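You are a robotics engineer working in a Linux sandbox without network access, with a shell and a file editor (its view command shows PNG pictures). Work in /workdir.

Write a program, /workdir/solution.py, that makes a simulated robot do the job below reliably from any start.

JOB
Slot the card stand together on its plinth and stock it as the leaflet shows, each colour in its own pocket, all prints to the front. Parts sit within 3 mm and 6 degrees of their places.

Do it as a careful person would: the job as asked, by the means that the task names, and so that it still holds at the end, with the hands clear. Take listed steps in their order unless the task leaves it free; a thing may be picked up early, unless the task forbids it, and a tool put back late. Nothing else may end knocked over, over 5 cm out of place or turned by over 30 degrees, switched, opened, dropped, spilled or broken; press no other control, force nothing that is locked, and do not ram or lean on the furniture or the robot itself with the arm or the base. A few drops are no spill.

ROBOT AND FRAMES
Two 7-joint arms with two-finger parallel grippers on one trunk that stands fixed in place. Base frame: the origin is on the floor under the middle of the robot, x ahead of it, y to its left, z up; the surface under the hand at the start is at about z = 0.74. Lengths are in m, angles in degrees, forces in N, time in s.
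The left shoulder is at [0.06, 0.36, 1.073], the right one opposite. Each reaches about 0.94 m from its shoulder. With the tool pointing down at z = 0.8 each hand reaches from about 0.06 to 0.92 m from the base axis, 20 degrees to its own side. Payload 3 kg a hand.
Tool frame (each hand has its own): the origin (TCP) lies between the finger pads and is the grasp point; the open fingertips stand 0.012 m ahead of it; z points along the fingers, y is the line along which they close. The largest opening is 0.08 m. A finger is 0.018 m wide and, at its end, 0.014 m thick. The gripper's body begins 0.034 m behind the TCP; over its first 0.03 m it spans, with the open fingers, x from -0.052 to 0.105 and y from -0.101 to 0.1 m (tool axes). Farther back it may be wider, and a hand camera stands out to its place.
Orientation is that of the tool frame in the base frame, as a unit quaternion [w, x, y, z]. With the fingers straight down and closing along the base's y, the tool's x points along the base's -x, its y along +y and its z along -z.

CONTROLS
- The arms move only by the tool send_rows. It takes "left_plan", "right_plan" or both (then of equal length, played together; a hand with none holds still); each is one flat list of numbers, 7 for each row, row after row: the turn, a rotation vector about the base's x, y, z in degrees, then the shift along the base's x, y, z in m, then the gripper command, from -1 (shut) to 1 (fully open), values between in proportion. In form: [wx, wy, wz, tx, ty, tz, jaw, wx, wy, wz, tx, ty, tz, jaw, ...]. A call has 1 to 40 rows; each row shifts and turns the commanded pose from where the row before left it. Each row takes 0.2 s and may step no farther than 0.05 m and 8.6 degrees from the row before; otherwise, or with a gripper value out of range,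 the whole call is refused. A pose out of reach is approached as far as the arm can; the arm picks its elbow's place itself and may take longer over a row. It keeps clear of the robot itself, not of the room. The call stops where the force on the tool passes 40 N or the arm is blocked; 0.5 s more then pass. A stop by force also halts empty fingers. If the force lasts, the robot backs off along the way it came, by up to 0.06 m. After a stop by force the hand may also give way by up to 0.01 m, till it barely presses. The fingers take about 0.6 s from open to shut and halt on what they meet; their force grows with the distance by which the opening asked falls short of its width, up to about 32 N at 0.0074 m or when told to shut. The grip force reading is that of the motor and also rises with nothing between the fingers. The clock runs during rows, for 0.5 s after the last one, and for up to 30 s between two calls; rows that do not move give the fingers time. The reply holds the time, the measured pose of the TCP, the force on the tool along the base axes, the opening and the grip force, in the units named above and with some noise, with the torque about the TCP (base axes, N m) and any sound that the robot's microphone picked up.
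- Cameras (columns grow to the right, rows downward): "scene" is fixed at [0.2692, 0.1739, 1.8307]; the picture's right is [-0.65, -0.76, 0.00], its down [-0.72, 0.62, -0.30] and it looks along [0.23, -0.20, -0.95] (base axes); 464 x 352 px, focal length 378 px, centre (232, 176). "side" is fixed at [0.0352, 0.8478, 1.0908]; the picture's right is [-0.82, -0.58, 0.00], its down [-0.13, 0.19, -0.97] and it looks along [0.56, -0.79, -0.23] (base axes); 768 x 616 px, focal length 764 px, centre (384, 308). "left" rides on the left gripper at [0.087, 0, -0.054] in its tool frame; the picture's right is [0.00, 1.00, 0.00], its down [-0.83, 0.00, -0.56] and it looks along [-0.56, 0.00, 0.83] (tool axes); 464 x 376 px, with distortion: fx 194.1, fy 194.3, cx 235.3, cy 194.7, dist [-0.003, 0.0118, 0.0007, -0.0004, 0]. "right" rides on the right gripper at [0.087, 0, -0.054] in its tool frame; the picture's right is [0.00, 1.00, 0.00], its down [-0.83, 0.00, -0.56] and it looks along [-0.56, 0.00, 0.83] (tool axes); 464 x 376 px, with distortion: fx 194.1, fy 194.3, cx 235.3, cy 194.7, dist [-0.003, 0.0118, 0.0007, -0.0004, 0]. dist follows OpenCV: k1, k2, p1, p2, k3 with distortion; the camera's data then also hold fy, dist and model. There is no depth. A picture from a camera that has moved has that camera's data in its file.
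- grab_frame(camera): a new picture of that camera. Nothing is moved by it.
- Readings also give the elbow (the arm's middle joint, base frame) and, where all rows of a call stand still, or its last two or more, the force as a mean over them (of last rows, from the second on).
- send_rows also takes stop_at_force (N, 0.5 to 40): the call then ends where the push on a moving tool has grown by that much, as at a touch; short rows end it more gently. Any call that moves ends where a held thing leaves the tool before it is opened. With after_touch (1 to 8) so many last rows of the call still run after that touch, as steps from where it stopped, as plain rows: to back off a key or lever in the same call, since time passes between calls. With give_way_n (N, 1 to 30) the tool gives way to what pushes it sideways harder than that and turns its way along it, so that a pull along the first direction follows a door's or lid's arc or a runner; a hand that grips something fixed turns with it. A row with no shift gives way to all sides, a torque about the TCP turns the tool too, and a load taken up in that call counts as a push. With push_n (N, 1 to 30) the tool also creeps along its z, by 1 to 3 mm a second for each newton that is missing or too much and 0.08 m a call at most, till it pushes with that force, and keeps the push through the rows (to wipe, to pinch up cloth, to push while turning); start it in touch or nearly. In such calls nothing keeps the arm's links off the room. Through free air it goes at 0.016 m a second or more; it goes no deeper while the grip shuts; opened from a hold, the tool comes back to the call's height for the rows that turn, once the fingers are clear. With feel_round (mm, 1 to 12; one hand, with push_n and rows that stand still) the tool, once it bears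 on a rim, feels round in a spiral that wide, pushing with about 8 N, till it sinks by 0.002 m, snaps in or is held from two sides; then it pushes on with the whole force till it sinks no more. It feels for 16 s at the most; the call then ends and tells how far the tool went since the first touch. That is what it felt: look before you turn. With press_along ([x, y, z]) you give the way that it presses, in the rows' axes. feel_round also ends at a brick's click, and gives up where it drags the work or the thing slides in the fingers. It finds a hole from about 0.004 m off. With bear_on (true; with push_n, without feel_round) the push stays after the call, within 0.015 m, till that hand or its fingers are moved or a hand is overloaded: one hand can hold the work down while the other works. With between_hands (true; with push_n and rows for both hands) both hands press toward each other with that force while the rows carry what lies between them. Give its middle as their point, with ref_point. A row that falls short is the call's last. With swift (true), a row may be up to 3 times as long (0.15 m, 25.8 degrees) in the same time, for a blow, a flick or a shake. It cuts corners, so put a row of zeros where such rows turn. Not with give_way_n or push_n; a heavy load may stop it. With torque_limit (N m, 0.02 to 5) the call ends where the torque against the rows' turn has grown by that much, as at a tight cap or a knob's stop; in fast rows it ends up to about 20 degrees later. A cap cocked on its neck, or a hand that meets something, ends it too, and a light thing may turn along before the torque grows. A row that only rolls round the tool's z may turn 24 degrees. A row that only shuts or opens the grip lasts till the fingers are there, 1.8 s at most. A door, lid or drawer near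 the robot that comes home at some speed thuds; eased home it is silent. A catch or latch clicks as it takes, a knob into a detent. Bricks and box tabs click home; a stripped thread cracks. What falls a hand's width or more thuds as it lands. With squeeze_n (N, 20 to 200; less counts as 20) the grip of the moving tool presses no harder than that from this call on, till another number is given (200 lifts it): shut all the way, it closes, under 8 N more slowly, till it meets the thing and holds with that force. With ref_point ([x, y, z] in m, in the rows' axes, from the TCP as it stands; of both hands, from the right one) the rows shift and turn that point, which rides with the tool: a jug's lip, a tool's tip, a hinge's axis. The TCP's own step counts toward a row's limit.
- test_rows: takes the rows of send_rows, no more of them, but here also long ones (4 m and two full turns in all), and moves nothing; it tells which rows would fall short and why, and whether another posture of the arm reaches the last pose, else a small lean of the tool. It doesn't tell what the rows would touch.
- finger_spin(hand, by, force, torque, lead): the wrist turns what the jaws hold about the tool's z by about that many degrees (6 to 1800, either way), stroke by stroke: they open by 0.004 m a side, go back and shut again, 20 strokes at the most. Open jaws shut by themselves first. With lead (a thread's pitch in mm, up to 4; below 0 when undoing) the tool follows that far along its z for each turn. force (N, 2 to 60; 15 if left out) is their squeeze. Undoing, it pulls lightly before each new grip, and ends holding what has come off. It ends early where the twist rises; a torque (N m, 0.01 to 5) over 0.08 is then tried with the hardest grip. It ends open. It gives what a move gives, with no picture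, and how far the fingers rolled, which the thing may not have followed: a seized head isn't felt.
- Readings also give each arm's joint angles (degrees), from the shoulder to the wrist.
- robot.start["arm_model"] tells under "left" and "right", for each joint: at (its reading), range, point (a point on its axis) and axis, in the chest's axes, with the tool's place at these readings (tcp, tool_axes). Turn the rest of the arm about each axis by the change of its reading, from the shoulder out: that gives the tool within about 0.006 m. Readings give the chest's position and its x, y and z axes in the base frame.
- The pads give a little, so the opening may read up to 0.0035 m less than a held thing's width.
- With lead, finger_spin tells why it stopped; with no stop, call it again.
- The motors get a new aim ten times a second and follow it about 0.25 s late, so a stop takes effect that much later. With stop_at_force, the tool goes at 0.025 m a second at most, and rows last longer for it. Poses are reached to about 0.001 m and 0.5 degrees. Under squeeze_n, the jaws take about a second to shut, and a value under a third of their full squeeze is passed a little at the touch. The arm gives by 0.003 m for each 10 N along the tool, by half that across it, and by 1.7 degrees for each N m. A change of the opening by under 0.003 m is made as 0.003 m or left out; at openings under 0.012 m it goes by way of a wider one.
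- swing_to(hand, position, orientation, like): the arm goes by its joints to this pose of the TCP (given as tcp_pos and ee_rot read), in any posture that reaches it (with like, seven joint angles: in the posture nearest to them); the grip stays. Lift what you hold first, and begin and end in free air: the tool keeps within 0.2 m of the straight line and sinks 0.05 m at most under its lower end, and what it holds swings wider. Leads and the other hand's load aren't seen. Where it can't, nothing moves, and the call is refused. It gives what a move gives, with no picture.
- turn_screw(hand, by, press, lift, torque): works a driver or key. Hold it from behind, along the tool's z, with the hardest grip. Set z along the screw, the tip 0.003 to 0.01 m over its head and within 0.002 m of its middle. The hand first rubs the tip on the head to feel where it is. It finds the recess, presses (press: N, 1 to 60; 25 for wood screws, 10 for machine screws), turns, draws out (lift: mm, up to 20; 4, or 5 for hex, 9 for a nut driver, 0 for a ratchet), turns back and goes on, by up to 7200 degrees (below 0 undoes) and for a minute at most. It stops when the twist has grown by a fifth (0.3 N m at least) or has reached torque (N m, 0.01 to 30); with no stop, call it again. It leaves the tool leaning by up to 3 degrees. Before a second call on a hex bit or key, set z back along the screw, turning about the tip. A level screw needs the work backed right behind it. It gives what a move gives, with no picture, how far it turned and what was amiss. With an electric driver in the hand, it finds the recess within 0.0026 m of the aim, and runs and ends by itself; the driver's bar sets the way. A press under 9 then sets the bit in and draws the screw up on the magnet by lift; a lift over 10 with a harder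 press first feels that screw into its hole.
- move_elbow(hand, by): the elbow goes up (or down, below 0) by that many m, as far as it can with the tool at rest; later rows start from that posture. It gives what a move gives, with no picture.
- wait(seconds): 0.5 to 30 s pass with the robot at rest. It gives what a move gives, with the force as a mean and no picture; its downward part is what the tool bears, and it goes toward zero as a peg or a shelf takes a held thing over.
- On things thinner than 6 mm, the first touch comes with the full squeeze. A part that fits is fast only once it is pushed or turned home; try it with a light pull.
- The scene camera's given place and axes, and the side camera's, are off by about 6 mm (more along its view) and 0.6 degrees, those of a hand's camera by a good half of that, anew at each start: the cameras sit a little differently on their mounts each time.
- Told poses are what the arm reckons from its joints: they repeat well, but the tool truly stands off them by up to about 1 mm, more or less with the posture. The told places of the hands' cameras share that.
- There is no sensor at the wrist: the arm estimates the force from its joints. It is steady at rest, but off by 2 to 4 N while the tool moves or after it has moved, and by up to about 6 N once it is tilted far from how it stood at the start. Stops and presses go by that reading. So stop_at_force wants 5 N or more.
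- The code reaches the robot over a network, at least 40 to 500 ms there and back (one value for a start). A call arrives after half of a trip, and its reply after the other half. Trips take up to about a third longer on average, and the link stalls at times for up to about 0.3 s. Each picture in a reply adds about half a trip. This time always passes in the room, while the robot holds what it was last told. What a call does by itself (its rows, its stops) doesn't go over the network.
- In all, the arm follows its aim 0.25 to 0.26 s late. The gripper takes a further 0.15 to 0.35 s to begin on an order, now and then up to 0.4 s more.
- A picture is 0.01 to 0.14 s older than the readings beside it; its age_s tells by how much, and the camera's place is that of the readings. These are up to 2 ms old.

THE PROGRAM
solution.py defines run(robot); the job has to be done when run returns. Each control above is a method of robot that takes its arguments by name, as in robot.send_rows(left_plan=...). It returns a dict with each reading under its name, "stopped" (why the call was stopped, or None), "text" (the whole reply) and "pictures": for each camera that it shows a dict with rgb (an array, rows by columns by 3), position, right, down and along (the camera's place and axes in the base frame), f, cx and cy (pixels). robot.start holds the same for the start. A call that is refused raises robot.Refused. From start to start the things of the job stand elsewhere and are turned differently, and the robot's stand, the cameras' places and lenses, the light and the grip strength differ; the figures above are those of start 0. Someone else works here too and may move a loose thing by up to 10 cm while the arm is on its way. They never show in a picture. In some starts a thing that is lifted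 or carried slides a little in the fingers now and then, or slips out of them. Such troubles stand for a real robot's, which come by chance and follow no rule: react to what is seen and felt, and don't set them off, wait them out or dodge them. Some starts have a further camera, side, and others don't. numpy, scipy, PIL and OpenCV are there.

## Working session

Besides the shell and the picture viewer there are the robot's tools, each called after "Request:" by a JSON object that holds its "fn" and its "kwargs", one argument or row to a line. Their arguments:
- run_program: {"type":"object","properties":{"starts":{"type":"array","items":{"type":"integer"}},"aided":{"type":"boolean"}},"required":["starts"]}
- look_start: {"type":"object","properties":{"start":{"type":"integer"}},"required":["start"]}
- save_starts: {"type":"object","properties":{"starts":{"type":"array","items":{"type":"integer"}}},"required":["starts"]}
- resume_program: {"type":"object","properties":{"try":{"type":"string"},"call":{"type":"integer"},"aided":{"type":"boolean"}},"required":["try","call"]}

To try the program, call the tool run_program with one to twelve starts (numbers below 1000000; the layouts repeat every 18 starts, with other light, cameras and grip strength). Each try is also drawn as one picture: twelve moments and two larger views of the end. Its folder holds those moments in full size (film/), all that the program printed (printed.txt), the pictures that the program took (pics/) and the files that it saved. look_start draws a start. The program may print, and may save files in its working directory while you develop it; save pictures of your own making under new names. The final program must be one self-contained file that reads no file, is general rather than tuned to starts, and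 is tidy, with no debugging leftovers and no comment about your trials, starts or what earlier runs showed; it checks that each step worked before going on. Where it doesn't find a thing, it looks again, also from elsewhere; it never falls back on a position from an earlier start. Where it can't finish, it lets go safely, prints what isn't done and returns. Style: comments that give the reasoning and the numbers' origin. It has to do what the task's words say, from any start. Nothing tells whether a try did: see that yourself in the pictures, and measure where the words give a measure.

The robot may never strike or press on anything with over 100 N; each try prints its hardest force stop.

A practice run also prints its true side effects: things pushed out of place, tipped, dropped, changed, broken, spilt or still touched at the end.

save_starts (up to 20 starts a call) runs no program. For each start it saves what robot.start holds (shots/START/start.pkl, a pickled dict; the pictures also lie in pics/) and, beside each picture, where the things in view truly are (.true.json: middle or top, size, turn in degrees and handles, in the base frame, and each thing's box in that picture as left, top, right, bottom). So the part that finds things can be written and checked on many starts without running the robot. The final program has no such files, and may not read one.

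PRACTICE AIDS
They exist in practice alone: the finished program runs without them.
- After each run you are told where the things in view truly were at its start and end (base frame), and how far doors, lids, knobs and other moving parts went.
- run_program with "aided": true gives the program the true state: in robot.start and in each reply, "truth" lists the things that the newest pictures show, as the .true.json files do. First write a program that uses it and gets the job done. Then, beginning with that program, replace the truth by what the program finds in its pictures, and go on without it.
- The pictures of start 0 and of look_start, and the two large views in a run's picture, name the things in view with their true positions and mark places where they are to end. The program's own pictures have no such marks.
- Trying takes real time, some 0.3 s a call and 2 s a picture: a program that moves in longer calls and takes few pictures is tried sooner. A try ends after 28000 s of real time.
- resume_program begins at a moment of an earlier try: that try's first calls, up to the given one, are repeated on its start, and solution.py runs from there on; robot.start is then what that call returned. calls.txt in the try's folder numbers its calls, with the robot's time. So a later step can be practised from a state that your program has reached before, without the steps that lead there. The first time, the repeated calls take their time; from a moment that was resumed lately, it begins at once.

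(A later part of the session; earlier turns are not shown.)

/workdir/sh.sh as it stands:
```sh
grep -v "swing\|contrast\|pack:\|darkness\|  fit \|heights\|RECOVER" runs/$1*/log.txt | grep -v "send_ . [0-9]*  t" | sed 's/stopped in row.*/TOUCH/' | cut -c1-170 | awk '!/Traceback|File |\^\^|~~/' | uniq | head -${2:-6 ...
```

View /workdir/v/a.png

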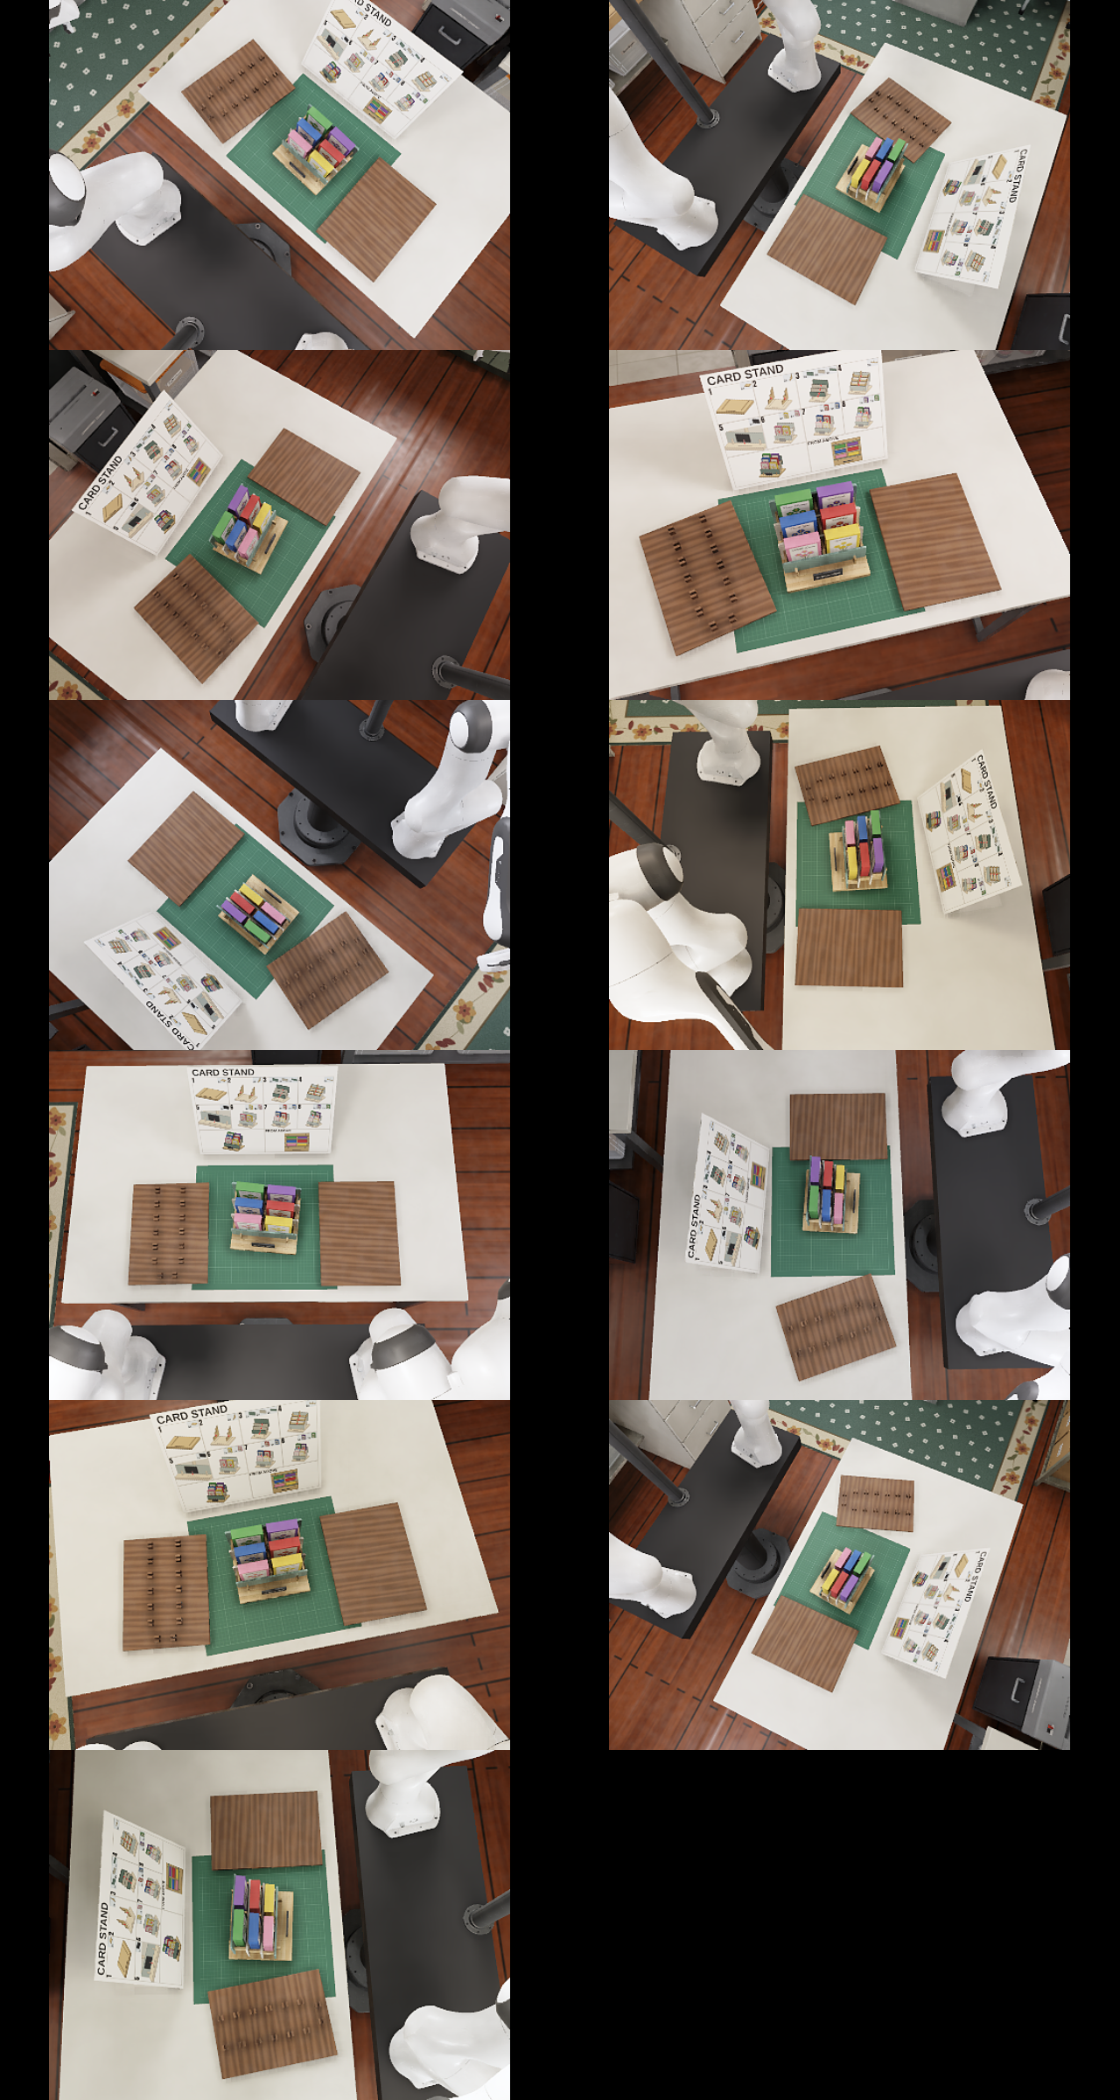

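```bash
cd /workdir; bash sh.sh 036_start69 200 | tail -80
```

```text
[138]    REL board 1 [ 0.39  0.68 45.95  0.02  0.78 -0.  ] eye [ 95.36 148.57 255.15]
[140]    send_ l 2 {'stop_at_force': 9} t 270.7 [457.3  -5.  850.7] F [-1.5, 0.4, 0.7] gap 4.2 
[142]    REL board 1 [-0.67 -1.85 33.21 -0.06  0.48  0.03] eye [ 94.85 148.84 255.09]
[144]    send_ l 20 {'stop_at_force': 9} t 278.2 [459.1  -6.6 817. ] F [1.0, 0.5, 0.8] gap 4.2 TOUCH
[148]    REL board 1 [ 0.01 -0.22 -0.01 -0.37 -0.12  0.14] eye [ 94.54 147.91 254.96]
[148] ADVANCE board 2
[148]   inspect board 2 left
[153]   pick board 2 left cost 1.0 w 5 open 23 at [ 0.  0. 77.] dir [ 0.  0. -1.] lean [ 0. -0. -1.]
[160]    send_ l 8 {'stop_at_force': 9} t 303.7 [470.5 253.2 825. ] F [0.9, 0.1, -0.6] gap 22.7 
[161]    send_ l 1 {'squeeze_n': 200} t 305.1 [470.5 253.3 825.1] F [0.6, 0.3, 0.6] gap 5.1 
[174]    REL board 2 [ 0.68  0.18 76.41 -0.    0.08  0.04] eye [ 84.68 156.28 243.88]
[176]    send_ l 10 {'stop_at_force': 9} t 329.9 [492.1 -16.  868.1] F [0.6, -0.1, -0.4] gap 5.1 
[178]    REL board 2 [-0.52 -1.19 32.66 -0.07  1.11  0.04] eye [ 84.42 158.16 244.12]
[180]    send_ l 21 {'stop_at_force': 9} t 337.6 [493.4 -16.3 835.1] F [-0.8, 0.2, 0.4] gap 5.1 TOUCH
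[184]    REL board 2 [-0.04 -0.29 -0.01 -0.31  0.17  0.14] eye [ 84.48 156.14 244.07]
[184] ADVANCE board 3
[184]   inspect board 3 left
[187]   pick board 3 left cost 1.0 w 5 open 15 at [ 0.  0. 77.] dir [ 0.  0. -1.] lean [ 0.  0. -1.]
[192]    send_ l 8 {'stop_at_force': 9} t 358.9 [514.9 251.  825.5] F [-0.8, 1.1, -0.2] gap 15.0 
[193]    send_ l 1 {'squeeze_n': 200} t 360.4 [515.3 250.9 825.9] F [0.4, 0.9, -0.5] gap 4.6 
[205]    REL board 3 [ 0.6   0.18 75.95 -0.21  0.48  0.04] eye [ 84.38 192.61 274.06]
[207]    send_ l 10 {'stop_at_force': 9} t 384.9 [527.  -25.6 898.2] F [1.7, -0.1, 0.1] gap 5.1 
[209]    REL board 3 [-0.37 -0.82 32.78  0.06  0.23  0.06] eye [ 84.14 193.12 273.54]
[211]    send_ l 20 {'stop_at_force': 9} t 392.4 [528.5 -26.3 866.1] F [-1.5, -0.1, 0.5] gap 5.1 TOUCH
[215]    REL board 3 [-0.07  0.2  -0.01 -0.24  0.17  0.09] eye [ 84.13 192.85 273.46]
[215] ADVANCE board 4
[215]   inspect board 4 left
[218]   pick board 4 left cost 0.7 w 5 open 23 at [ 0.   0.  88.1] dir [ 0.  0. -1.] lean [ 0.01  0.   -1.  ]
[223]    send_ l 8 {'stop_at_force': 9} t 413.0 [559.6 249.3 836.4] F [-0.2, 0.5, 1.0] gap 22.9 
[224]    send_ l 1 {'squeeze_n': 200} t 414.4 [559.5 249.3 836.6] F [-0.4, 0.4, 1.1] gap 5.1 
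[236]    REL board 4 [-0.7  -0.12 58.15 -0.16 -0.1   0.13] eye [134.12 194.89 309.45]
[238]    send_ l 5 {'stop_at_force': 9} t 438.0 [561.2 -37.1 939.3] F [-0.2, 0.5, -0.5] gap 5.1 
[240]    REL board 4 [-0.64 -1.24 32.98 -0.19  0.01  0.14] eye [133.67 194.67 309.62]
[242]    send_ l 20 {'stop_at_force': 9} t 444.4 [561.9 -38.5 916.6] F [-0.9, -0.1, 0.4] gap 5.1 TOUCH
[244]    REL board 4 [ 0.34 -0.14 10.4  -0.26 -0.01  0.17] eye [133.5  194.73 309.73]
[244]   TAPS board 4 10.4
[246]    send_ l 10 {'stop_at_force': 9} t 449.3 [562.2 -39.  916.4] F [-1.0, -0.3, 0.6] gap 5.1 TOUCH
[248]    send_ l 10 {'stop_at_force': 9} t 453.6 [562.6 -37.2 906.3] F [-1.5, -0.3, 0.3] gap 5.1 TOUCH
[252]    REL board 4 [-0.61 -0.4  -0.   -0.26 -0.23  0.11] eye [134.04 194.45 309.31]
[252] ADVANCE shelf 2
[252]   inspect shelf 2 right
[259]   pick shelf 2 right cost 1.6 w 5 open 23 at [ 0.  0. 48.] dir [-0.    0.21 -0.98] lean [-0.18  0.   -0.98]
[266]    send_ r 9 {'stop_at_force': 9} t 483.5 [ 403.4 -311.   796.1] F [0.8, 0.9, -1.3] gap 22.9 
[267]    send_ r 1 {'squeeze_n': 200} t 484.9 [ 403.4 -311.1  796.1] F [0.8, 0.9, -1.5] gap 5.1 
[281]    REL shelf 2 [ 1.29  0.51 97.29  1.79 -0.34  0.2 ] eye [-149.09  144.23  301.88]
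[283]    send_ r 13 {'stop_at_force': 9} t 514.9 [544.9 -30.5 931.9] F [1.0, 0.2, -1.0] gap 5.1 
[285]    REL shelf 2 [-0.38 -0.81 42.15 -0.66  0.33  0.17] eye [-148.61  144.73  301.81]
[287]    send_ r 25 {'stop_at_force': 9} t 523.6 [545.3 -30.1 890. ] F [1.0, 1.7, -2.0] gap 5.1 TOUCH
[291]    REL shelf 2 [-0.16 -0.    0.01  0.05 -0.1   0.12] eye [-148.62  144.39  301.88]
[291] ADVANCE shelf 1
[291]   inspect shelf 1 right
[298]   pick shelf 1 right cost 2.3 w 5 open 23 at [ 0.  0. 58.] dir [ 0.   -0.21 -0.98] lean [ 0.2  -0.   -0.98]
[304]    send_ r 8 {'stop_at_force': 9} t 553.6 [ 463.  -310.1  805.8] F [1.9, 0.5, -1.3] gap 22.9 
[305]    send_ r 1 {'squeeze_n': 200} t 555.0 [ 463.  -310.2  805.9] F [2.0, 0.4, -1.3] gap 4.4 
[315]    REL shelf 1 [ 1.15 -0.98 85.66  0.66 -0.31  0.38] eye [-149.3   107.53  273.14]
[317]    send_ r 10 {'stop_at_force': 9} t 575.7 [510.  -20.7 913.3] F [-0.4, 0.6, -1.6] gap 4.4 
[319]    REL shelf 1 [ 0.2  -1.42 42.95 -0.18 -0.36 -0.16] eye [-148.8   107.64  273.08]
[321]    send_ r 25 {'stop_at_force': 9} t 586.5 [511.5 -20.2 869.6] F [0.6, 0.9, -1.0] gap 4.4 TOUCH
[325]    REL shelf 1 [-0.69  0.2   0.01 -0.39 -0.09 -0.75] eye [-149.09  107.68  273.28]
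[325] ADVANCE shelf 3
[325]   inspect shelf 3 right
[333]   pick shelf 3 right cost 2.6 w 5 open 23 at [ 0.  0. 48.] dir [-0.   -0.37 -0.93] lean [-0.38 -0.01 -0.93]
[340]    send_ r 9 {'stop_at_force': 9} t 619.3 [ 345.3 -310.   796.3] F [1.3, -0.4, -2.2] gap 22.7 
[341]    send_ r 1 {'squeeze_n': 200} t 620.9 [ 345.3 -310.   796.3] F [1.2, -0.6, -1.9] gap 5.1 
[351] TROUBLE in measure : the shelf 3 is not as it should be
[352] ADVANCE shelf 3
[360] TROUBLE in measure : the shelf 3 is not as it should be
[361] ADVANCE shelf 3
[369] TROUBLE in measure : the shelf 3 is not as it should be
[370] ADVANCE shelf 3
[378] TROUBLE in measure : the shelf 3 is not as it should be
[379] ADVANCE shelf 3
[387] TROUBLE in measure : the shelf 3 is not as it should be
[388] ADVANCE shelf 3
[396] TROUBLE in measure : the shelf 3 is not as it should be
[398]   aside shelf 3 True
[398]   SETDOWN shelf 3 [ 0.37 -0.3   0.75] [0. 0. 1.]
[402]   RIVAL shelf 3 [  0.72  -1.77 -16.79  -7.79   0.5   -0.34]
[404]    send_ r 10 {'stop_at_force': 9} t 738.9 [ 359.3 -299.2  819. ] F [1.0, 0.4, -1.4] gap 3.7 TOUCH
[407] END 1089.594439983368
```

```bash
cd /workdir; cat src/j_job.py
```

```text
# ---------------------------------------------------------------- handling the parts

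STAND_OFF = 55  # mm before a grasp; no part reaches more than 30 mm past the TCP toward the palm
TOUCH = 9       # N; the force reading strays by 4 N, one way or the other as the arm turns back
HOME = 7.5      # mm; a part that hangs on an edge is at least 10 mm too high
# Where a part meets an edge it is tapped down at these offsets (mm, across and along its slot).
# A slot leaves 0.4 mm on either side, and the pictures are good to 1 mm, at worst to 3 mm.
RIM_TAPS = ((0.8, 0), (-0.8, 0), (0, 0), (1.6, 0), (-1.6, 0), (0, 1), (0, -1), (0.8, 1), (-0.8, -1),
            (0.8, -1), (-0.8, 1), (2.4, 0), (-2.4, 0))
NOTCH_TAPS = tuple((0, side * along) for along in (0.9, 1.8, 2.7, 3.6, 0.4, 1.3, 2.2) for side in (1, -1))


class Hands(Watch):
    """Picks parts up, sets them down and fits them into the stand."""

    def __init__(self, robot):
        super().__init__(robot)
        self.setbacks = []  # arms and tool poses that could not be reached

    def approach(self, arm, before, tool):
        try:
            self.travel(arm, before, tool)
        except NoWay:
            self.setbacks.append((arm, tool))
            raise

    def pick(self, thing, move, views):
        arm, grasp = move.arm, move.grasp
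        self.approach(arm, back(thing.T @ grasp.T, STAND_OFF), thing.T @ grasp.T)
        view = self.shoot(arm)
        play = self.play_of(thing, 1.5)
        if (self.still_there(thing, [view], play, refit=False) is False
                or not self.still_there(thing, views + [view], play)):
            raise Trouble(f"the {thing.name} has been moved")
        tool = thing.T @ grasp.T
        arm.jaws(move.opening)
        self.setbacks.append((arm, tool))  # until the grasp has worked
        arm.line(back(tool, 40))
        deeper = self.reach_in(thing, move, tool)
        self.grip(thing, move)
        self.setbacks.pop()
        thing.local = shift(z=-deeper) @ inv(grasp.T)
        arm.line(raised(arm.aim, 40), step=10)
        self.check_hold(thing)

    @staticmethod
    def reach_in(thing, move, tool):
        """The last stretch to a grasp. A pinch goes as deep as the ground allows, up to 4 mm more;
        returns how much that was."""
        arm, pinch = move.arm, move.grasp.pinch
        touched = arm.line(back(tool, -4 * pinch), step=5 - 2 * pinch, stop_at_force=TOUCH - 2 * pinch)
        deeper = pinch * (inv(tool) @ arm.tool)[2, 3] / MM
        if touched and (not pinch or deeper < -3):
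            raise Trouble(f"the fingers met something at the {thing.name}")
        if pinch:  # the fingertips are to skim the ground, not drag it
            arm.line(back(arm.aim, max((inv(tool) @ arm.aim)[2, 3] / MM - deeper, 0.5)))
        return deeper

    @staticmethod
    def grip(thing, move):
        """Packs are cartons and get the softest grip; the rest is solid and needs a firm one."""
        arm = move.arm
        arm.grasp, arm.lifted = move.grasp, -arm.tool[2, :3]
        arm.jaws(0, squeeze_n=20 if thing.shape is PACK else 200)
        if not arm.holds:
            raise Trouble(f"the fingers missed the {thing.name}")
        thing.attach(arm)

    @staticmethod
    def check_hold(thing):
        if not thing.parent.holds:
            raise Trouble(f"the {thing.name} has slipped out")

    def recover(self):
        """After a trouble: notes what has left the hands, and takes them up and clear."""
        for arm in self.arms:
            load = self.load(arm)
            # The robot may report a slip only now, as a stop of the first move.
            with contextlib.suppress(Trouble):
                if load and not arm.holds:
                    self.lose(load)
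                    arm.jaws(min(arm.grasp.width + 10, 80))
                    arm.line(raised(arm.aim, 50), step=15)
                elif (load or arm.opening) and self.room_to_things(arm, arm.joints, self.obstacles())[0] > 12:
                    continue
                elif load:
                    lifts = [raised(arm.aim, mm) for mm in range(10, 140, 10)]
                    room = self.room_to_things(arm, arm.model.solve(lifts, arm.joints)[0], self.obstacles())
                    arm.line(lifts[np.argmax(room > 12)], step=8)
                else:
                    arm.jaws(max(arm.opening, min(arm.gap + 10, 80)))
                    arm.line(back(arm.aim, STAND_OFF), step=10)

    @staticmethod
    def grip_play(thing, height=0.03):
        """The pads fix a part across the fingers; between them it can shift and turn. Its height
        keeps to the guess, since one rim of a 5 mm edge is easily taken for the other.
        A pinch fixes nothing so well."""
        if thing.parent.grasp.pinch:
            return spread(2, 2.5)
        across, upward = abs(thing.local[1, :3]) > 0.7, abs(thing.T[2, :3]) > 0.7
        # Of the sign little more than its foot shows, which hardly tells a shift from a tilt.
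        mm, degrees, height = (1.5, 1.2, 0.8) if thing.shape is SIGN else (2.5, 3, height)
        return spread(np.select([across, upward], [0.4, height], mm), np.where(across, degrees, 0.25))

    def find_in_hand(self, thing, views):
        """A part can slide in the fingers by more than a fit spans, the way its weight pulls now
        or did when it was lifted, and it can turn between the pads."""
        arm, slides = thing.parent, [turn("y", 7), turn("y", -7)]
        for down in np.unique(np.round([-arm.tool[2, :3], arm.lifted], 1), axis=0):
            slides += [shift(*down * [mm, 0, mm]) for mm in (5.5, 11, 16.5, -5.5)]
        # The sign's dark slot would pass for its foot; feel_foot sees to that part.
        rivals = [slide @ thing.local for slide in slides if thing.shape is not SIGN]
        self.best_guess(thing, views, self.grip_play(thing), rivals, self.grip_play(thing, 1))

    def feel_foot(self, sign, goal):
        """A touch on the plinth, just before the sign's slot, tells how far it has slid down."""
        arm = sign.parent
        spot = self.scene.plinth.T @ shift(4, -5, SLOT_DEPTH) @ goal @ inv(sign.local)
        arm.line(raised(spot, 20))
        self.lower(arm, spot)
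        slid = (arm.tool[2, 3] - spot[2, 3]) / MM + 0.5  # the pads stay pressed by 0.5 mm
        if slid > 2:
            sign.local = inv(arm.tool) @ raised(sign.T, -slid)
        arm.line(raised(arm.aim, 8))

    def measure(self, thing, arms):
        """Fits the stand and a part at it to a picture from each hand, the one that holds first."""
        plinth, views = self.scene.plinth, [self.shoot(arm) for arm in arms]
        held = thing.parent in self.arms
        seated = [part for part in self.scene.family(plinth) if part is not plinth and part is not thing]
        before = {part: part.local for part in seated + [plinth]}
        free = {plinth: STAND_PLAY, thing: self.grip_play(thing) if held else seat_play(thing),
                **{view.stand: spread(1, 0.15) for view in views[1:]},
                **{part: spread(0.3, 0.2) for part in seated}}
        sight = fit(views, [plinth, thing] + seated, free, self.scene.known())
        if sight[thing][0] < 0.85:
            (self.find_in_hand if held else self.find_in_seat)(thing, views)
            sight = fit(views, [plinth, thing] + seated, free, self.scene.known(), (2, 1.5, 1.5))
        for part in seated:
            part.local = before[part]
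        if share_of([sight[part] for part in before]) < 0.55:
            plinth.local = before[plinth]
            raise StandMoved("the stand is not as it was")
        if sight[thing][0] < 0.5:
            raise Trouble(f"the {thing.name} is not as it should be")
        return views

    def heights(self, thing, goal):
        """How far (mm) above its seat a part clears all of the stand, and the rim of its slot."""
        plinth, lifts = self.scene.plinth, np.arange(0, 130)
        stand = solids_of(self.scene.family(plinth))
        over = stand.clearance(thing.shape.boxes, [plinth.T @ shift(0, 0, lift) @ goal for lift in lifts])
        aside = stand.clearance(thing.shape.boxes, [plinth.T @ shift(2, -4.5, lift) @ goal for lift in lifts])
        return lifts[np.argmax(over > 6 * MM)], lifts[np.argmax(aside > 0)]

    def post_watcher(self, thing, tools):
        """The holding hand sees the part edge-on; the other one looks across its fingers.
        Returns the arms whose cameras see the part."""
        arm, across = thing.parent, tools[0][:3, 1]
        marks = outline(thing, tools[0] @ thing.local)
        far_out = abs((marks - marks.mean(0)) @ np.cross(across, [0, 0, 1]))
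        try:
            self.look_at(self.other(arm), marks[far_out >= np.median(far_out)], 0.18,
                         lambda d: 2 * min(abs(d @ across), 0.65), arm.model.solve(tools, arm.joints)[0])
        except NoWay:
            return [arm]
        return [arm, self.other(arm)]

    @staticmethod
    def lower(arm, tool):
        """Down till the part bears on something, which should be at this pose of the tool.
        The arm gives by 3 mm before the force tells. Says whether it did."""
        if arm.line(raised(tool, -7), step=2, stop_at_force=TOUCH):
            return True
        arm.line(tool)
        return False

    def tap_in(self, thing, taps, depth):
        """Taps a part that has met an edge down at one offset after another, till it sinks."""
        arm = thing.parent
        stuck, (along, across) = arm.aim, self.scene.plinth.T[:3, :2].T
        if thing.shape is CHEEK:
            along, across = across, along
        for a, b in taps:
            spot = pose((a * across + b * along) * MM) @ stuck
            arm.line(raised(arm.aim, 4), raised(spot, 4), raised(spot, 2))
            self.lower(arm, raised(spot, -depth))
            if arm.tool[2, 3] < stuck[2, 3] - 4 * MM:
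                break

    def insert(self, thing, move):
        arm, plinth = move.arm, self.scene.plinth
        goal = inv(plinth.T) @ move.goal
        clear, rim = self.heights(thing, goal)
        foot = np.array([thing.shape.low, thing.shape.low * [-1, -1, 1]])  # two opposite corners
        nudge, home = np.zeros(3), HOME

        def tool(up, rearward=0.0):
            return plinth.T @ shift(0, rearward, up) @ goal @ pose(nudge) @ inv(thing.local)

        def errors():
            return put(inv(plinth.T @ goal) @ thing.T, foot) - foot

        def height():
            return errors()[:, 2].max() / MM

        self.approach(arm, tool(max(clear + 15, 100)), tool(0))
        self.check_hold(thing)
        if self.still_there(plinth, [self.shoot(arm)], spread((2, 2, 1), (0.1, 0.1, 1)), refit=False) is False:
            raise StandMoved("the stand has been moved")
        arm.line(tool(clear + 15))
        arms = self.post_watcher(thing, [tool(rim), tool(0), tool(clear + 15), back(tool(0), STAND_OFF)])
        self.measure(thing, arms)
        if thing.shape is SIGN:
            self.feel_foot(thing, goal)
        else:
            # Risers and boards behind a part rise higher than those before it, so it keeps shy of them.
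            arm.line(tool(clear + 10, -1.5))
            if arm.line(tool(rim + 8, -1.5), step=4, stop_at_force=TOUCH):
                arm.line(raised(arm.aim, 6))
        for _ in range(4):
            self.measure(thing, arms)
            arm.line(tool(height()), tool(height() - 1.5))
            if not self.lower(arm, tool(0)) or height() > 2.5:
                self.measure(thing, arms)
            tilt = np.diff(errors()[:, 2])[0]
            if thing.shape is PACK:
                # A pack has 3.5 mm of room on either side, and turns in its soft grip on what it meets.
                nudge[0] -= np.clip(tilt, -2.5 * MM, 2.5 * MM)
            elif abs(tilt) < 4 * MM:
                # A board first enters the cheeks' notches, and then its own have to meet the cheeks.
                stages = [(RIM_TAPS, home, np.inf)]
                if thing in self.scene.boards:
                    stages = [(RIM_TAPS, BOARD_NOTCH + 7, np.inf), (NOTCH_TAPS, home, BOARD_NOTCH + 7)]
                for taps, low, high in stages:
                    if low < height() < high:
                        # Once it has hung, it must come clearly lower than that to count as home.
                        home = min(home, height() - 3)
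                        self.tap_in(thing, taps, height())
            if height() < home:
                break
            arm.line(raised(arm.aim, max(rim + 8 - errors()[:, 2].min() / MM, 6)), step=5)
        else:
            raise Trouble(f"the {thing.name} does not go in")
        # Let go, it sinks straight down and stands level; a slot leaves it no play to speak of.
        settled = goal @ pose(errors().mean(0) * [1, 1, 0] * (thing not in self.scene.racked))
        self.let_go(thing, move, plinth)
        thing.local = settled
        views = self.measure(thing, arms)
        for _ in range(2):
            off = (thing.T - plinth.T @ goal)[:3, 3] * [1, 1, 0]
            if thing in self.scene.racked or np.linalg.norm(off) < 1.4 * MM:
                break
            self.centre(thing, move, off)
            views = self.measure(thing, arms)
        return views

    def centre(self, thing, move, off):
        """Takes a part again just as it was let go, and moves it back by what it stands off its seat.
        Across the fingers the pads do about half of that by themselves."""
        arm, centred = move.arm, inv(thing.parent.T) @ pose(-off) @ thing.T
        self.reach_in(thing, move, back(arm.aim, -STAND_OFF))
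        self.grip(thing, move)
        across = arm.aim[:3, 1]
        tool = pose(across * (off @ across) / 2 - off) @ arm.aim
        arm.line(raised(arm.aim, 5), raised(tool, 5))
        self.lower(arm, tool)
        self.let_go(thing, move, self.scene.plinth)
        thing.local = centred

    def set_down(self, thing, move):
        arm = move.arm

        def tool(up):
            return raised(move.goal, up) @ inv(thing.local)

        self.approach(arm, tool(25), tool(0))
        self.check_hold(thing)
        # A flat part stands only if it is put down within 2 degrees of upright. A grasp keeps it
        # truer than pictures tell; after a pinch it takes two of them.
        if move.grasp.pinch:
            arms = self.post_watcher(thing, [tool(25), tool(0), back(tool(0), STAND_OFF)])
            self.find_in_hand(thing, [self.shoot(each) for each in arms])
        elif thing not in self.scene.racked:
            self.find_in_hand(thing, [self.shoot(arm)])
        arm.line(tool(12))
        if not self.lower(arm, tool(0)):
            self.lower(arm, tool(-8))
        self.let_go(thing, move, None)
        thing.local[2, 3] = move.goal[2, 3]  # however it hung in the fingers, it now stands on the ground

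    def let_go(self, thing, move, base):
        self.check_hold(thing)
        move.arm.jaws(move.release)
        thing.attach(base)
        move.arm.line(back(move.arm.aim, STAND_OFF), step=15)
< truncated lines 298-409 >
                poses.append(T)
        return poses

    def route(self, thing, start, goals, obstacles, stops):
        """The cost of getting a part to a goal with so many stops to regrasp it, and the first move.
        At the last stop it stands upright; at the one before it may lie on any side."""
        if stops == 0:
            return next(((move.cost, move) for move in self.options(thing, start, goals, obstacles)), (np.inf, None))
        axes = {PACK: "xy", CHEEK: "y"}.get(thing.shape, "x")
        turns = [np.eye(4)] if stops == 1 else [turn(axis, angle) for axis in axes for angle in (90, -90)]
        rests, routes = self.rest_poses(thing, turns), []
        for move in (self.options(thing, start, rests, obstacles) if rests else [])[:12 * stops]:
            routes.append((move.cost + self.route(thing, move.goal, goals, obstacles, stops - 1)[0], move))
            if sum(cost < np.inf for cost, _ in routes) == 3:
                break
        return min(routes, key=lambda route: route[0], default=(np.inf, None))

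    def start_of(self, thing):
        return None if thing.parent in self.arms else thing.T

    def first_move(self, thing, goals, *without):
        """The first move of the shortest good route, or None."""
        obstacles, start = self.obstacles(thing, *without), self.start_of(thing)
        direct, move = self.route(thing, start, goals, obstacles, 0)
        if thing.shape is PACK and not thing.read and thing.T[2, 2] < 0.9:
            direct = np.inf  # stood up first, it can be read
        if move is None and thing.shape in BOARDS and thing.T[2, 2] < 0.95:
            return self.meeting(thing, goals, obstacles)
        # Beyond a cost of 5, a grasp is close to what the arm or the gaps allow. A flat part
        # topples easily, so it is put down only for more cause.
        for stops in (1, 2) if direct > 5 + 3 * (thing in self.scene.racked) else ():
            cost, other = self.route(thing, start, goals, obstacles, stops)
            if min(cost, direct) < np.inf:
                return move if direct < cost - 1 else other
        return move

    def meeting(self, board, goals, obstacles):
        """A pinched board cannot be stood up, as the hand would have to lie level. This move holds it
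        out in mid-air, tilted half way, for the other hand to take. None if there is no such move."""
        places = [pose([0.52, y, MID_AIR]) @ turn("z", yaw) @ turn("x", tilt) @ pose(-board.shape.middle)
                  for y in (-0.07, 0.07) for yaw in range(0, 360, 30) for tilt in (50, -50)]
        routes = []
        for move in self.options(board, self.start_of(board), places, obstacles):
            posture = move.arm.model.solve(move.goal @ move.grasp.T)[0][0]
            take = self.taking(self.other(move.arm), board, move.goal, posture, goals, obstacles, 25)
            routes += [(move.cost + take.cost, move)] if take else []
            if len(routes) == 4:
                break
        return min(routes, key=lambda route: route[0], default=(0, None))[1]

    def taking(self, arm, board, start, other_posture, goals, obstacles, room):
        """The move by which an arm takes a board from the other one, `room` mm clear of that."""
        for move in self.moves(arm, board, start, goals, obstacles)[:60]:
            tool = start @ move.grasp.T
            postures = arm.model.solve([tool, back(tool, 90)], arm.model.solve(tool)[0][0])[0]
            if not move.grasp.pinch and self.room_between(arm, postures, other_posture, board).min() > room:
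                return move
        return None

    def aside(self, thing, *without):
        """A move that gets a part out of the way, or None."""
        obstacles = self.obstacles(thing, *without)
        for axis, angles in (("x", [0]), ("x", [90, -90]), ("y", [90, -90]), ("y", [180])):
            turns = [turn(axis, angle) for angle in angles]
            rests = [T for T in self.rest_poses(thing, turns) if apart(T, thing.T)[0] > 50 or thing.parent]
            for move in self.options(thing, self.start_of(thing), rests, obstacles) if rests else []:
                return move
        return None

    def unblock(self, thing, plan, depth=2):
        """The part to move first, and its move: `plan` for the thing itself if that gives one,
        else a neighbour without which it would."""
        move = plan()
        if move:
            return thing, move
        for blockers in self.neighbours(thing) if depth and thing.parent not in self.arms else ():
            if plan(*blockers):
                for other in blockers:
                    with contextlib.suppress(NoWay):
                        return self.unblock(other, functools.partial(self.aside, other), depth - 1)
        raise NoWay(f"there is no way to grasp the {thing.name}")

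    def neighbours(self, thing):
        """Groups of parts that may be in the way of a thing, the fewest and nearest first: loose ones,
        then those in the rack, then packs that are already in their pockets."""
        scene = self.scene
        places = [thing.T[:3, 3], scene.plinth.T[:3, 3]]
        racked = [part for part in scene.racked if part.parent is scene.rack]
        for parts in (self.loose_things(), racked, [pack for pack in scene.packs if pack.parent is scene.plinth]):
            others = sorted((other for other in parts if other is not thing),
                            key=lambda other: np.linalg.norm(other.T[:3, 3] - places, axis=1).min())
            for count in (1, 2, 3, 5):
                yield from itertools.combinations(others[:max(count, 5 - count)], min(count, len(others)) or 1)

    def next_move(self, thing, seat):
        """The part to move next so as to seat this one, and its move."""
        held = next((load for load in map(self.load, self.arms) if load), None)
        stand = Solids([(STAND_SPACE, self.scene.plinth.T)])
        strays = [other for other in self.loose_things()
                  if other is not thing and stand.clearance(other.shape.boxes, other.T)[0] < 0]
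        if held is thing or not (held or strays):
            return self.unblock(thing, functools.partial(self.first_move, thing, self.goals(thing, seat)))
        stray = held or max(strays, key=lambda other: other.T[2, 3])
        return self.unblock(stray, functools.partial(self.aside, stray))

    def goals(self, thing, seat):
        both_ways = thing in self.scene.boards + self.scene.shelves
        return [self.scene.plinth.T @ seat @ turn("z", yaw) for yaw in (0, 180)[:1 + both_ways]]


# ---------------------------------------------------------------- the job

class Job(Planner):
    def __init__(self, robot):
        super().__init__(robot)
        self.done = []  # parts and their seats

    def is_seated(self, thing, seat):
        """Within the task's 3 mm and 6 degrees, less what the pictures may be off."""
        middle = pose(thing.shape.middle)
        return thing.parent is self.scene.plinth and any(
            mm < 2.8 and degrees < 4.5 for mm, degrees in
            (apart(goal @ middle, thing.T @ middle) for goal in self.goals(thing, seat)))

    def advance(self, thing, seat):
        """One move that brings a part nearer to its seat."""
        for lost in [part for part in self.scene.things if part.local is None]:
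            self.search(lost)
        try:
            moved, move = self.next_move(thing, seat)
        except NoWay:
            if not any(map(self.load, self.arms)):  # things may not lie as they were last seen
                self.review(self.inspect(thing, self.arm_for(thing.T[:3, 3])), thing)
            moved, move = self.next_move(thing, seat)
        if moved.parent not in self.arms:
            views = self.inspect(moved, move.arm)
            self.review(views, moved)
            if self.is_seated(thing, seat):
                return
            seen, (moved, move) = moved, self.next_move(thing, seat)
            self.pick(moved, move, views if moved is seen else self.inspect(moved, move.arm))
        if moved is thing and any(apart(move.goal, goal)[0] < 10 for goal in self.goals(thing, seat)):
            views = self.insert(thing, move)
            if thing.shape is PACK:
                self.read_label(thing, move.arm, views)
            if thing.shape is SIGN:  # the hand that put it in hides most of it
                self.inspect(thing, move.arm)
            if thing in self.scene.racked and self.is_seated(thing, seat):
                # A slot leaves less play than the measurement has error.
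                thing.local = min((seat, seat @ turn("z", 180)), key=lambda T: apart(T, thing.local)[1])
        elif put(move.goal, moved.shape.middle)[2] > MID_AIR - 0.01:
            self.hand_over(moved, move, self.goals(thing, seat))
        else:
            self.set_down(moved, move)

    def hand_over(self, board, move, goals):
        giver, taker = move.arm, self.other(move.arm)
        self.approach(giver, *[move.goal @ inv(board.local)] * 2)
        self.check_hold(board)
        views = [self.shoot(giver)] + self.look_round(
            taker, outline(board), 0.22, 2, lambda d: min(abs(d @ board.T[:3, 1]), 0.6), [giver.joints])
        # Caught by a notch it turns by up to 20 degrees, and its weight may make it droop.
        turns = [turn("z", a) @ turn("y", b) for a in range(-20, 21, 5) for b in (0, 7, -7)]
        self.best_guess(board, views, spread(3, 4), [T @ board.local for T in turns], spread(3, 4))
        if not self.still_there(board, views, spread(2, 2)):
            raise Trouble(f"the {board.name} is not as it should be")
        take = self.taking(taker, board, board.T, giver.joints, goals, self.obstacles(board), 5)
        if not (take and self.go_round(taker, back(board.T @ take.grasp.T, 90),
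                                       taker.model.solve(board.T @ take.grasp.T)[0][0])):
            self.setbacks.append((giver, giver.tool))
            raise NoWay(f"the {taker.name} hand cannot get at the {board.name}")
        self.still_there(board, views + [self.shoot(taker)], spread(2, 2))
        taker.jaws(take.opening)
        self.check_hold(board)
        self.reach_in(board, take, board.T @ take.grasp.T)
        self.grip(board, take)
        board.local = inv(take.grasp.T)
        giver.jaws(giver.gap + 6)  # no wider, or the finger in the notch would push the board
        giver.line(back(giver.aim, 90), step=15)

    def install(self, thing, seat):
        troubles, thing.seat = [], seat
        for _ in range(30):
            try:
                self.advance(thing, seat)
                if self.is_seated(thing, seat):
                    return
            except Trouble as trouble:
                troubles.append(str(trouble))
                self.recover()
                if len(troubles) >= 12 or troubles.count(str(trouble)) >= 6:
                    raise
                if isinstance(trouble, StandMoved):
                    self.search_base(self.scene.plinth)
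        raise Trouble(f"the {thing.name} does not come to sit in its place")

    def steps(self):
        """Parts and their seats in the leaflet's order. Where it leaves a choice, among the shelves
        and between the packs of a row, the one that is easiest to get at comes first."""
        scene, places = self.scene, seats()
        yield from zip(scene.cheeks + scene.boards, places)
        shelves = list(scene.shelves)
        for seat in places[8:5:-1]:
            shelf, _ = self.easiest([(shelf, seat) for shelf in shelves])
            shelves.remove(shelf)
            yield shelf, seat
        yield scene.sign, places[9]
        for row in (0, 2, 4):
            pair = list(zip(self.stock[row:row + 2], places[10 + row:]))
            first = self.easiest(pair)
            yield from sorted(pair, key=lambda step: step[0] is not first[0])

    def easiest(self, steps):
        def cost(step):
            thing = step[0]
            return self.route(thing, thing.T, self.goals(*step), self.obstacles(thing), 0)[0]

        return min(steps, key=cost)

    def check_stand(self):
        """A last look at the whole stand from the front, and a closer one at what seems amiss."""
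        plinth, views = self.scene.plinth, []
        front = -plinth.T[:3, 1]
        marks = np.concatenate([outline(thing) for thing in self.stock + [self.scene.sign]])
        for arm in self.arms:
            views += self.look_round(arm, marks, 0.24, 1, lambda d: 2 * min(d @ front, 0.6))
        parts = [thing for thing, _ in self.done]
        free = {plinth: STAND_PLAY, **{thing: spread(0.3, 0.2) for thing in parts},
                **{view.stand: spread(1, 0.15) for view in views}}
        before = [thing.local for thing in parts]
        sight = fit(views, [plinth] + parts, free, self.scene.known())
        for thing, local in zip(parts, before):
            thing.local = local
        for thing in self.scene.shelves + self.stock:
            if sight[thing][1] > 25:
                self.find_in_seat(thing, views)
        for pack in self.stock:
            self.scene.read_print(pack, views)
        for thing, seat in self.done:
            if sight[thing][0] < 0.4 and sight[thing][1] > 40 or not self.is_seated(thing, seat):
                self.inspect(thing, self.arm_for(thing.T[:3, 3]))

    def unseated(self):
        return [(thing, seat) for thing, seat in self.done if not self.is_seated(thing, seat)]

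    def build(self):
        for yaw in (0, 35, -35):
            try:
                self.survey(yaw)
                break
            except Trouble:
                self.recover()
                if yaw < 0:
                    raise
        for step in self.steps():
            self.install(*step)
            self.done.append(step)
        self.check_stand()
        for _ in range(12):  # to get at one part, others may have to come out again
            if not self.unseated():
                return
            self.install(*self.unseated()[0])
        raise Trouble("parts keep coming out of their places")

    def left_over(self):
        scene = self.scene
        seated = [thing for thing, seat in self.done if self.is_seated(thing, seat)]
        return [thing.name for thing in scene.racked + scene.shelves + scene.packs if thing not in seated]

    def stand_clear(self):
        """Puts down what a hand still holds, and takes both hands away."""
        for arm in self.arms:
            for _ in range(3):
                try:
                    load = self.load(arm)
                    if load:
                        self.set_down(*self.unblock(load, functools.partial(self.aside, load)))
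                    self.park(arm)
                    break
                except Trouble:
                    self.recover()


def run(robot):
    job = Job(robot)
    try:
        job.build()
    except Trouble as trouble:
        print(f"Stopped, since {trouble}. Not done: {', '.join(job.left_over()) or 'the last check'}.")
    job.stand_clear()
```

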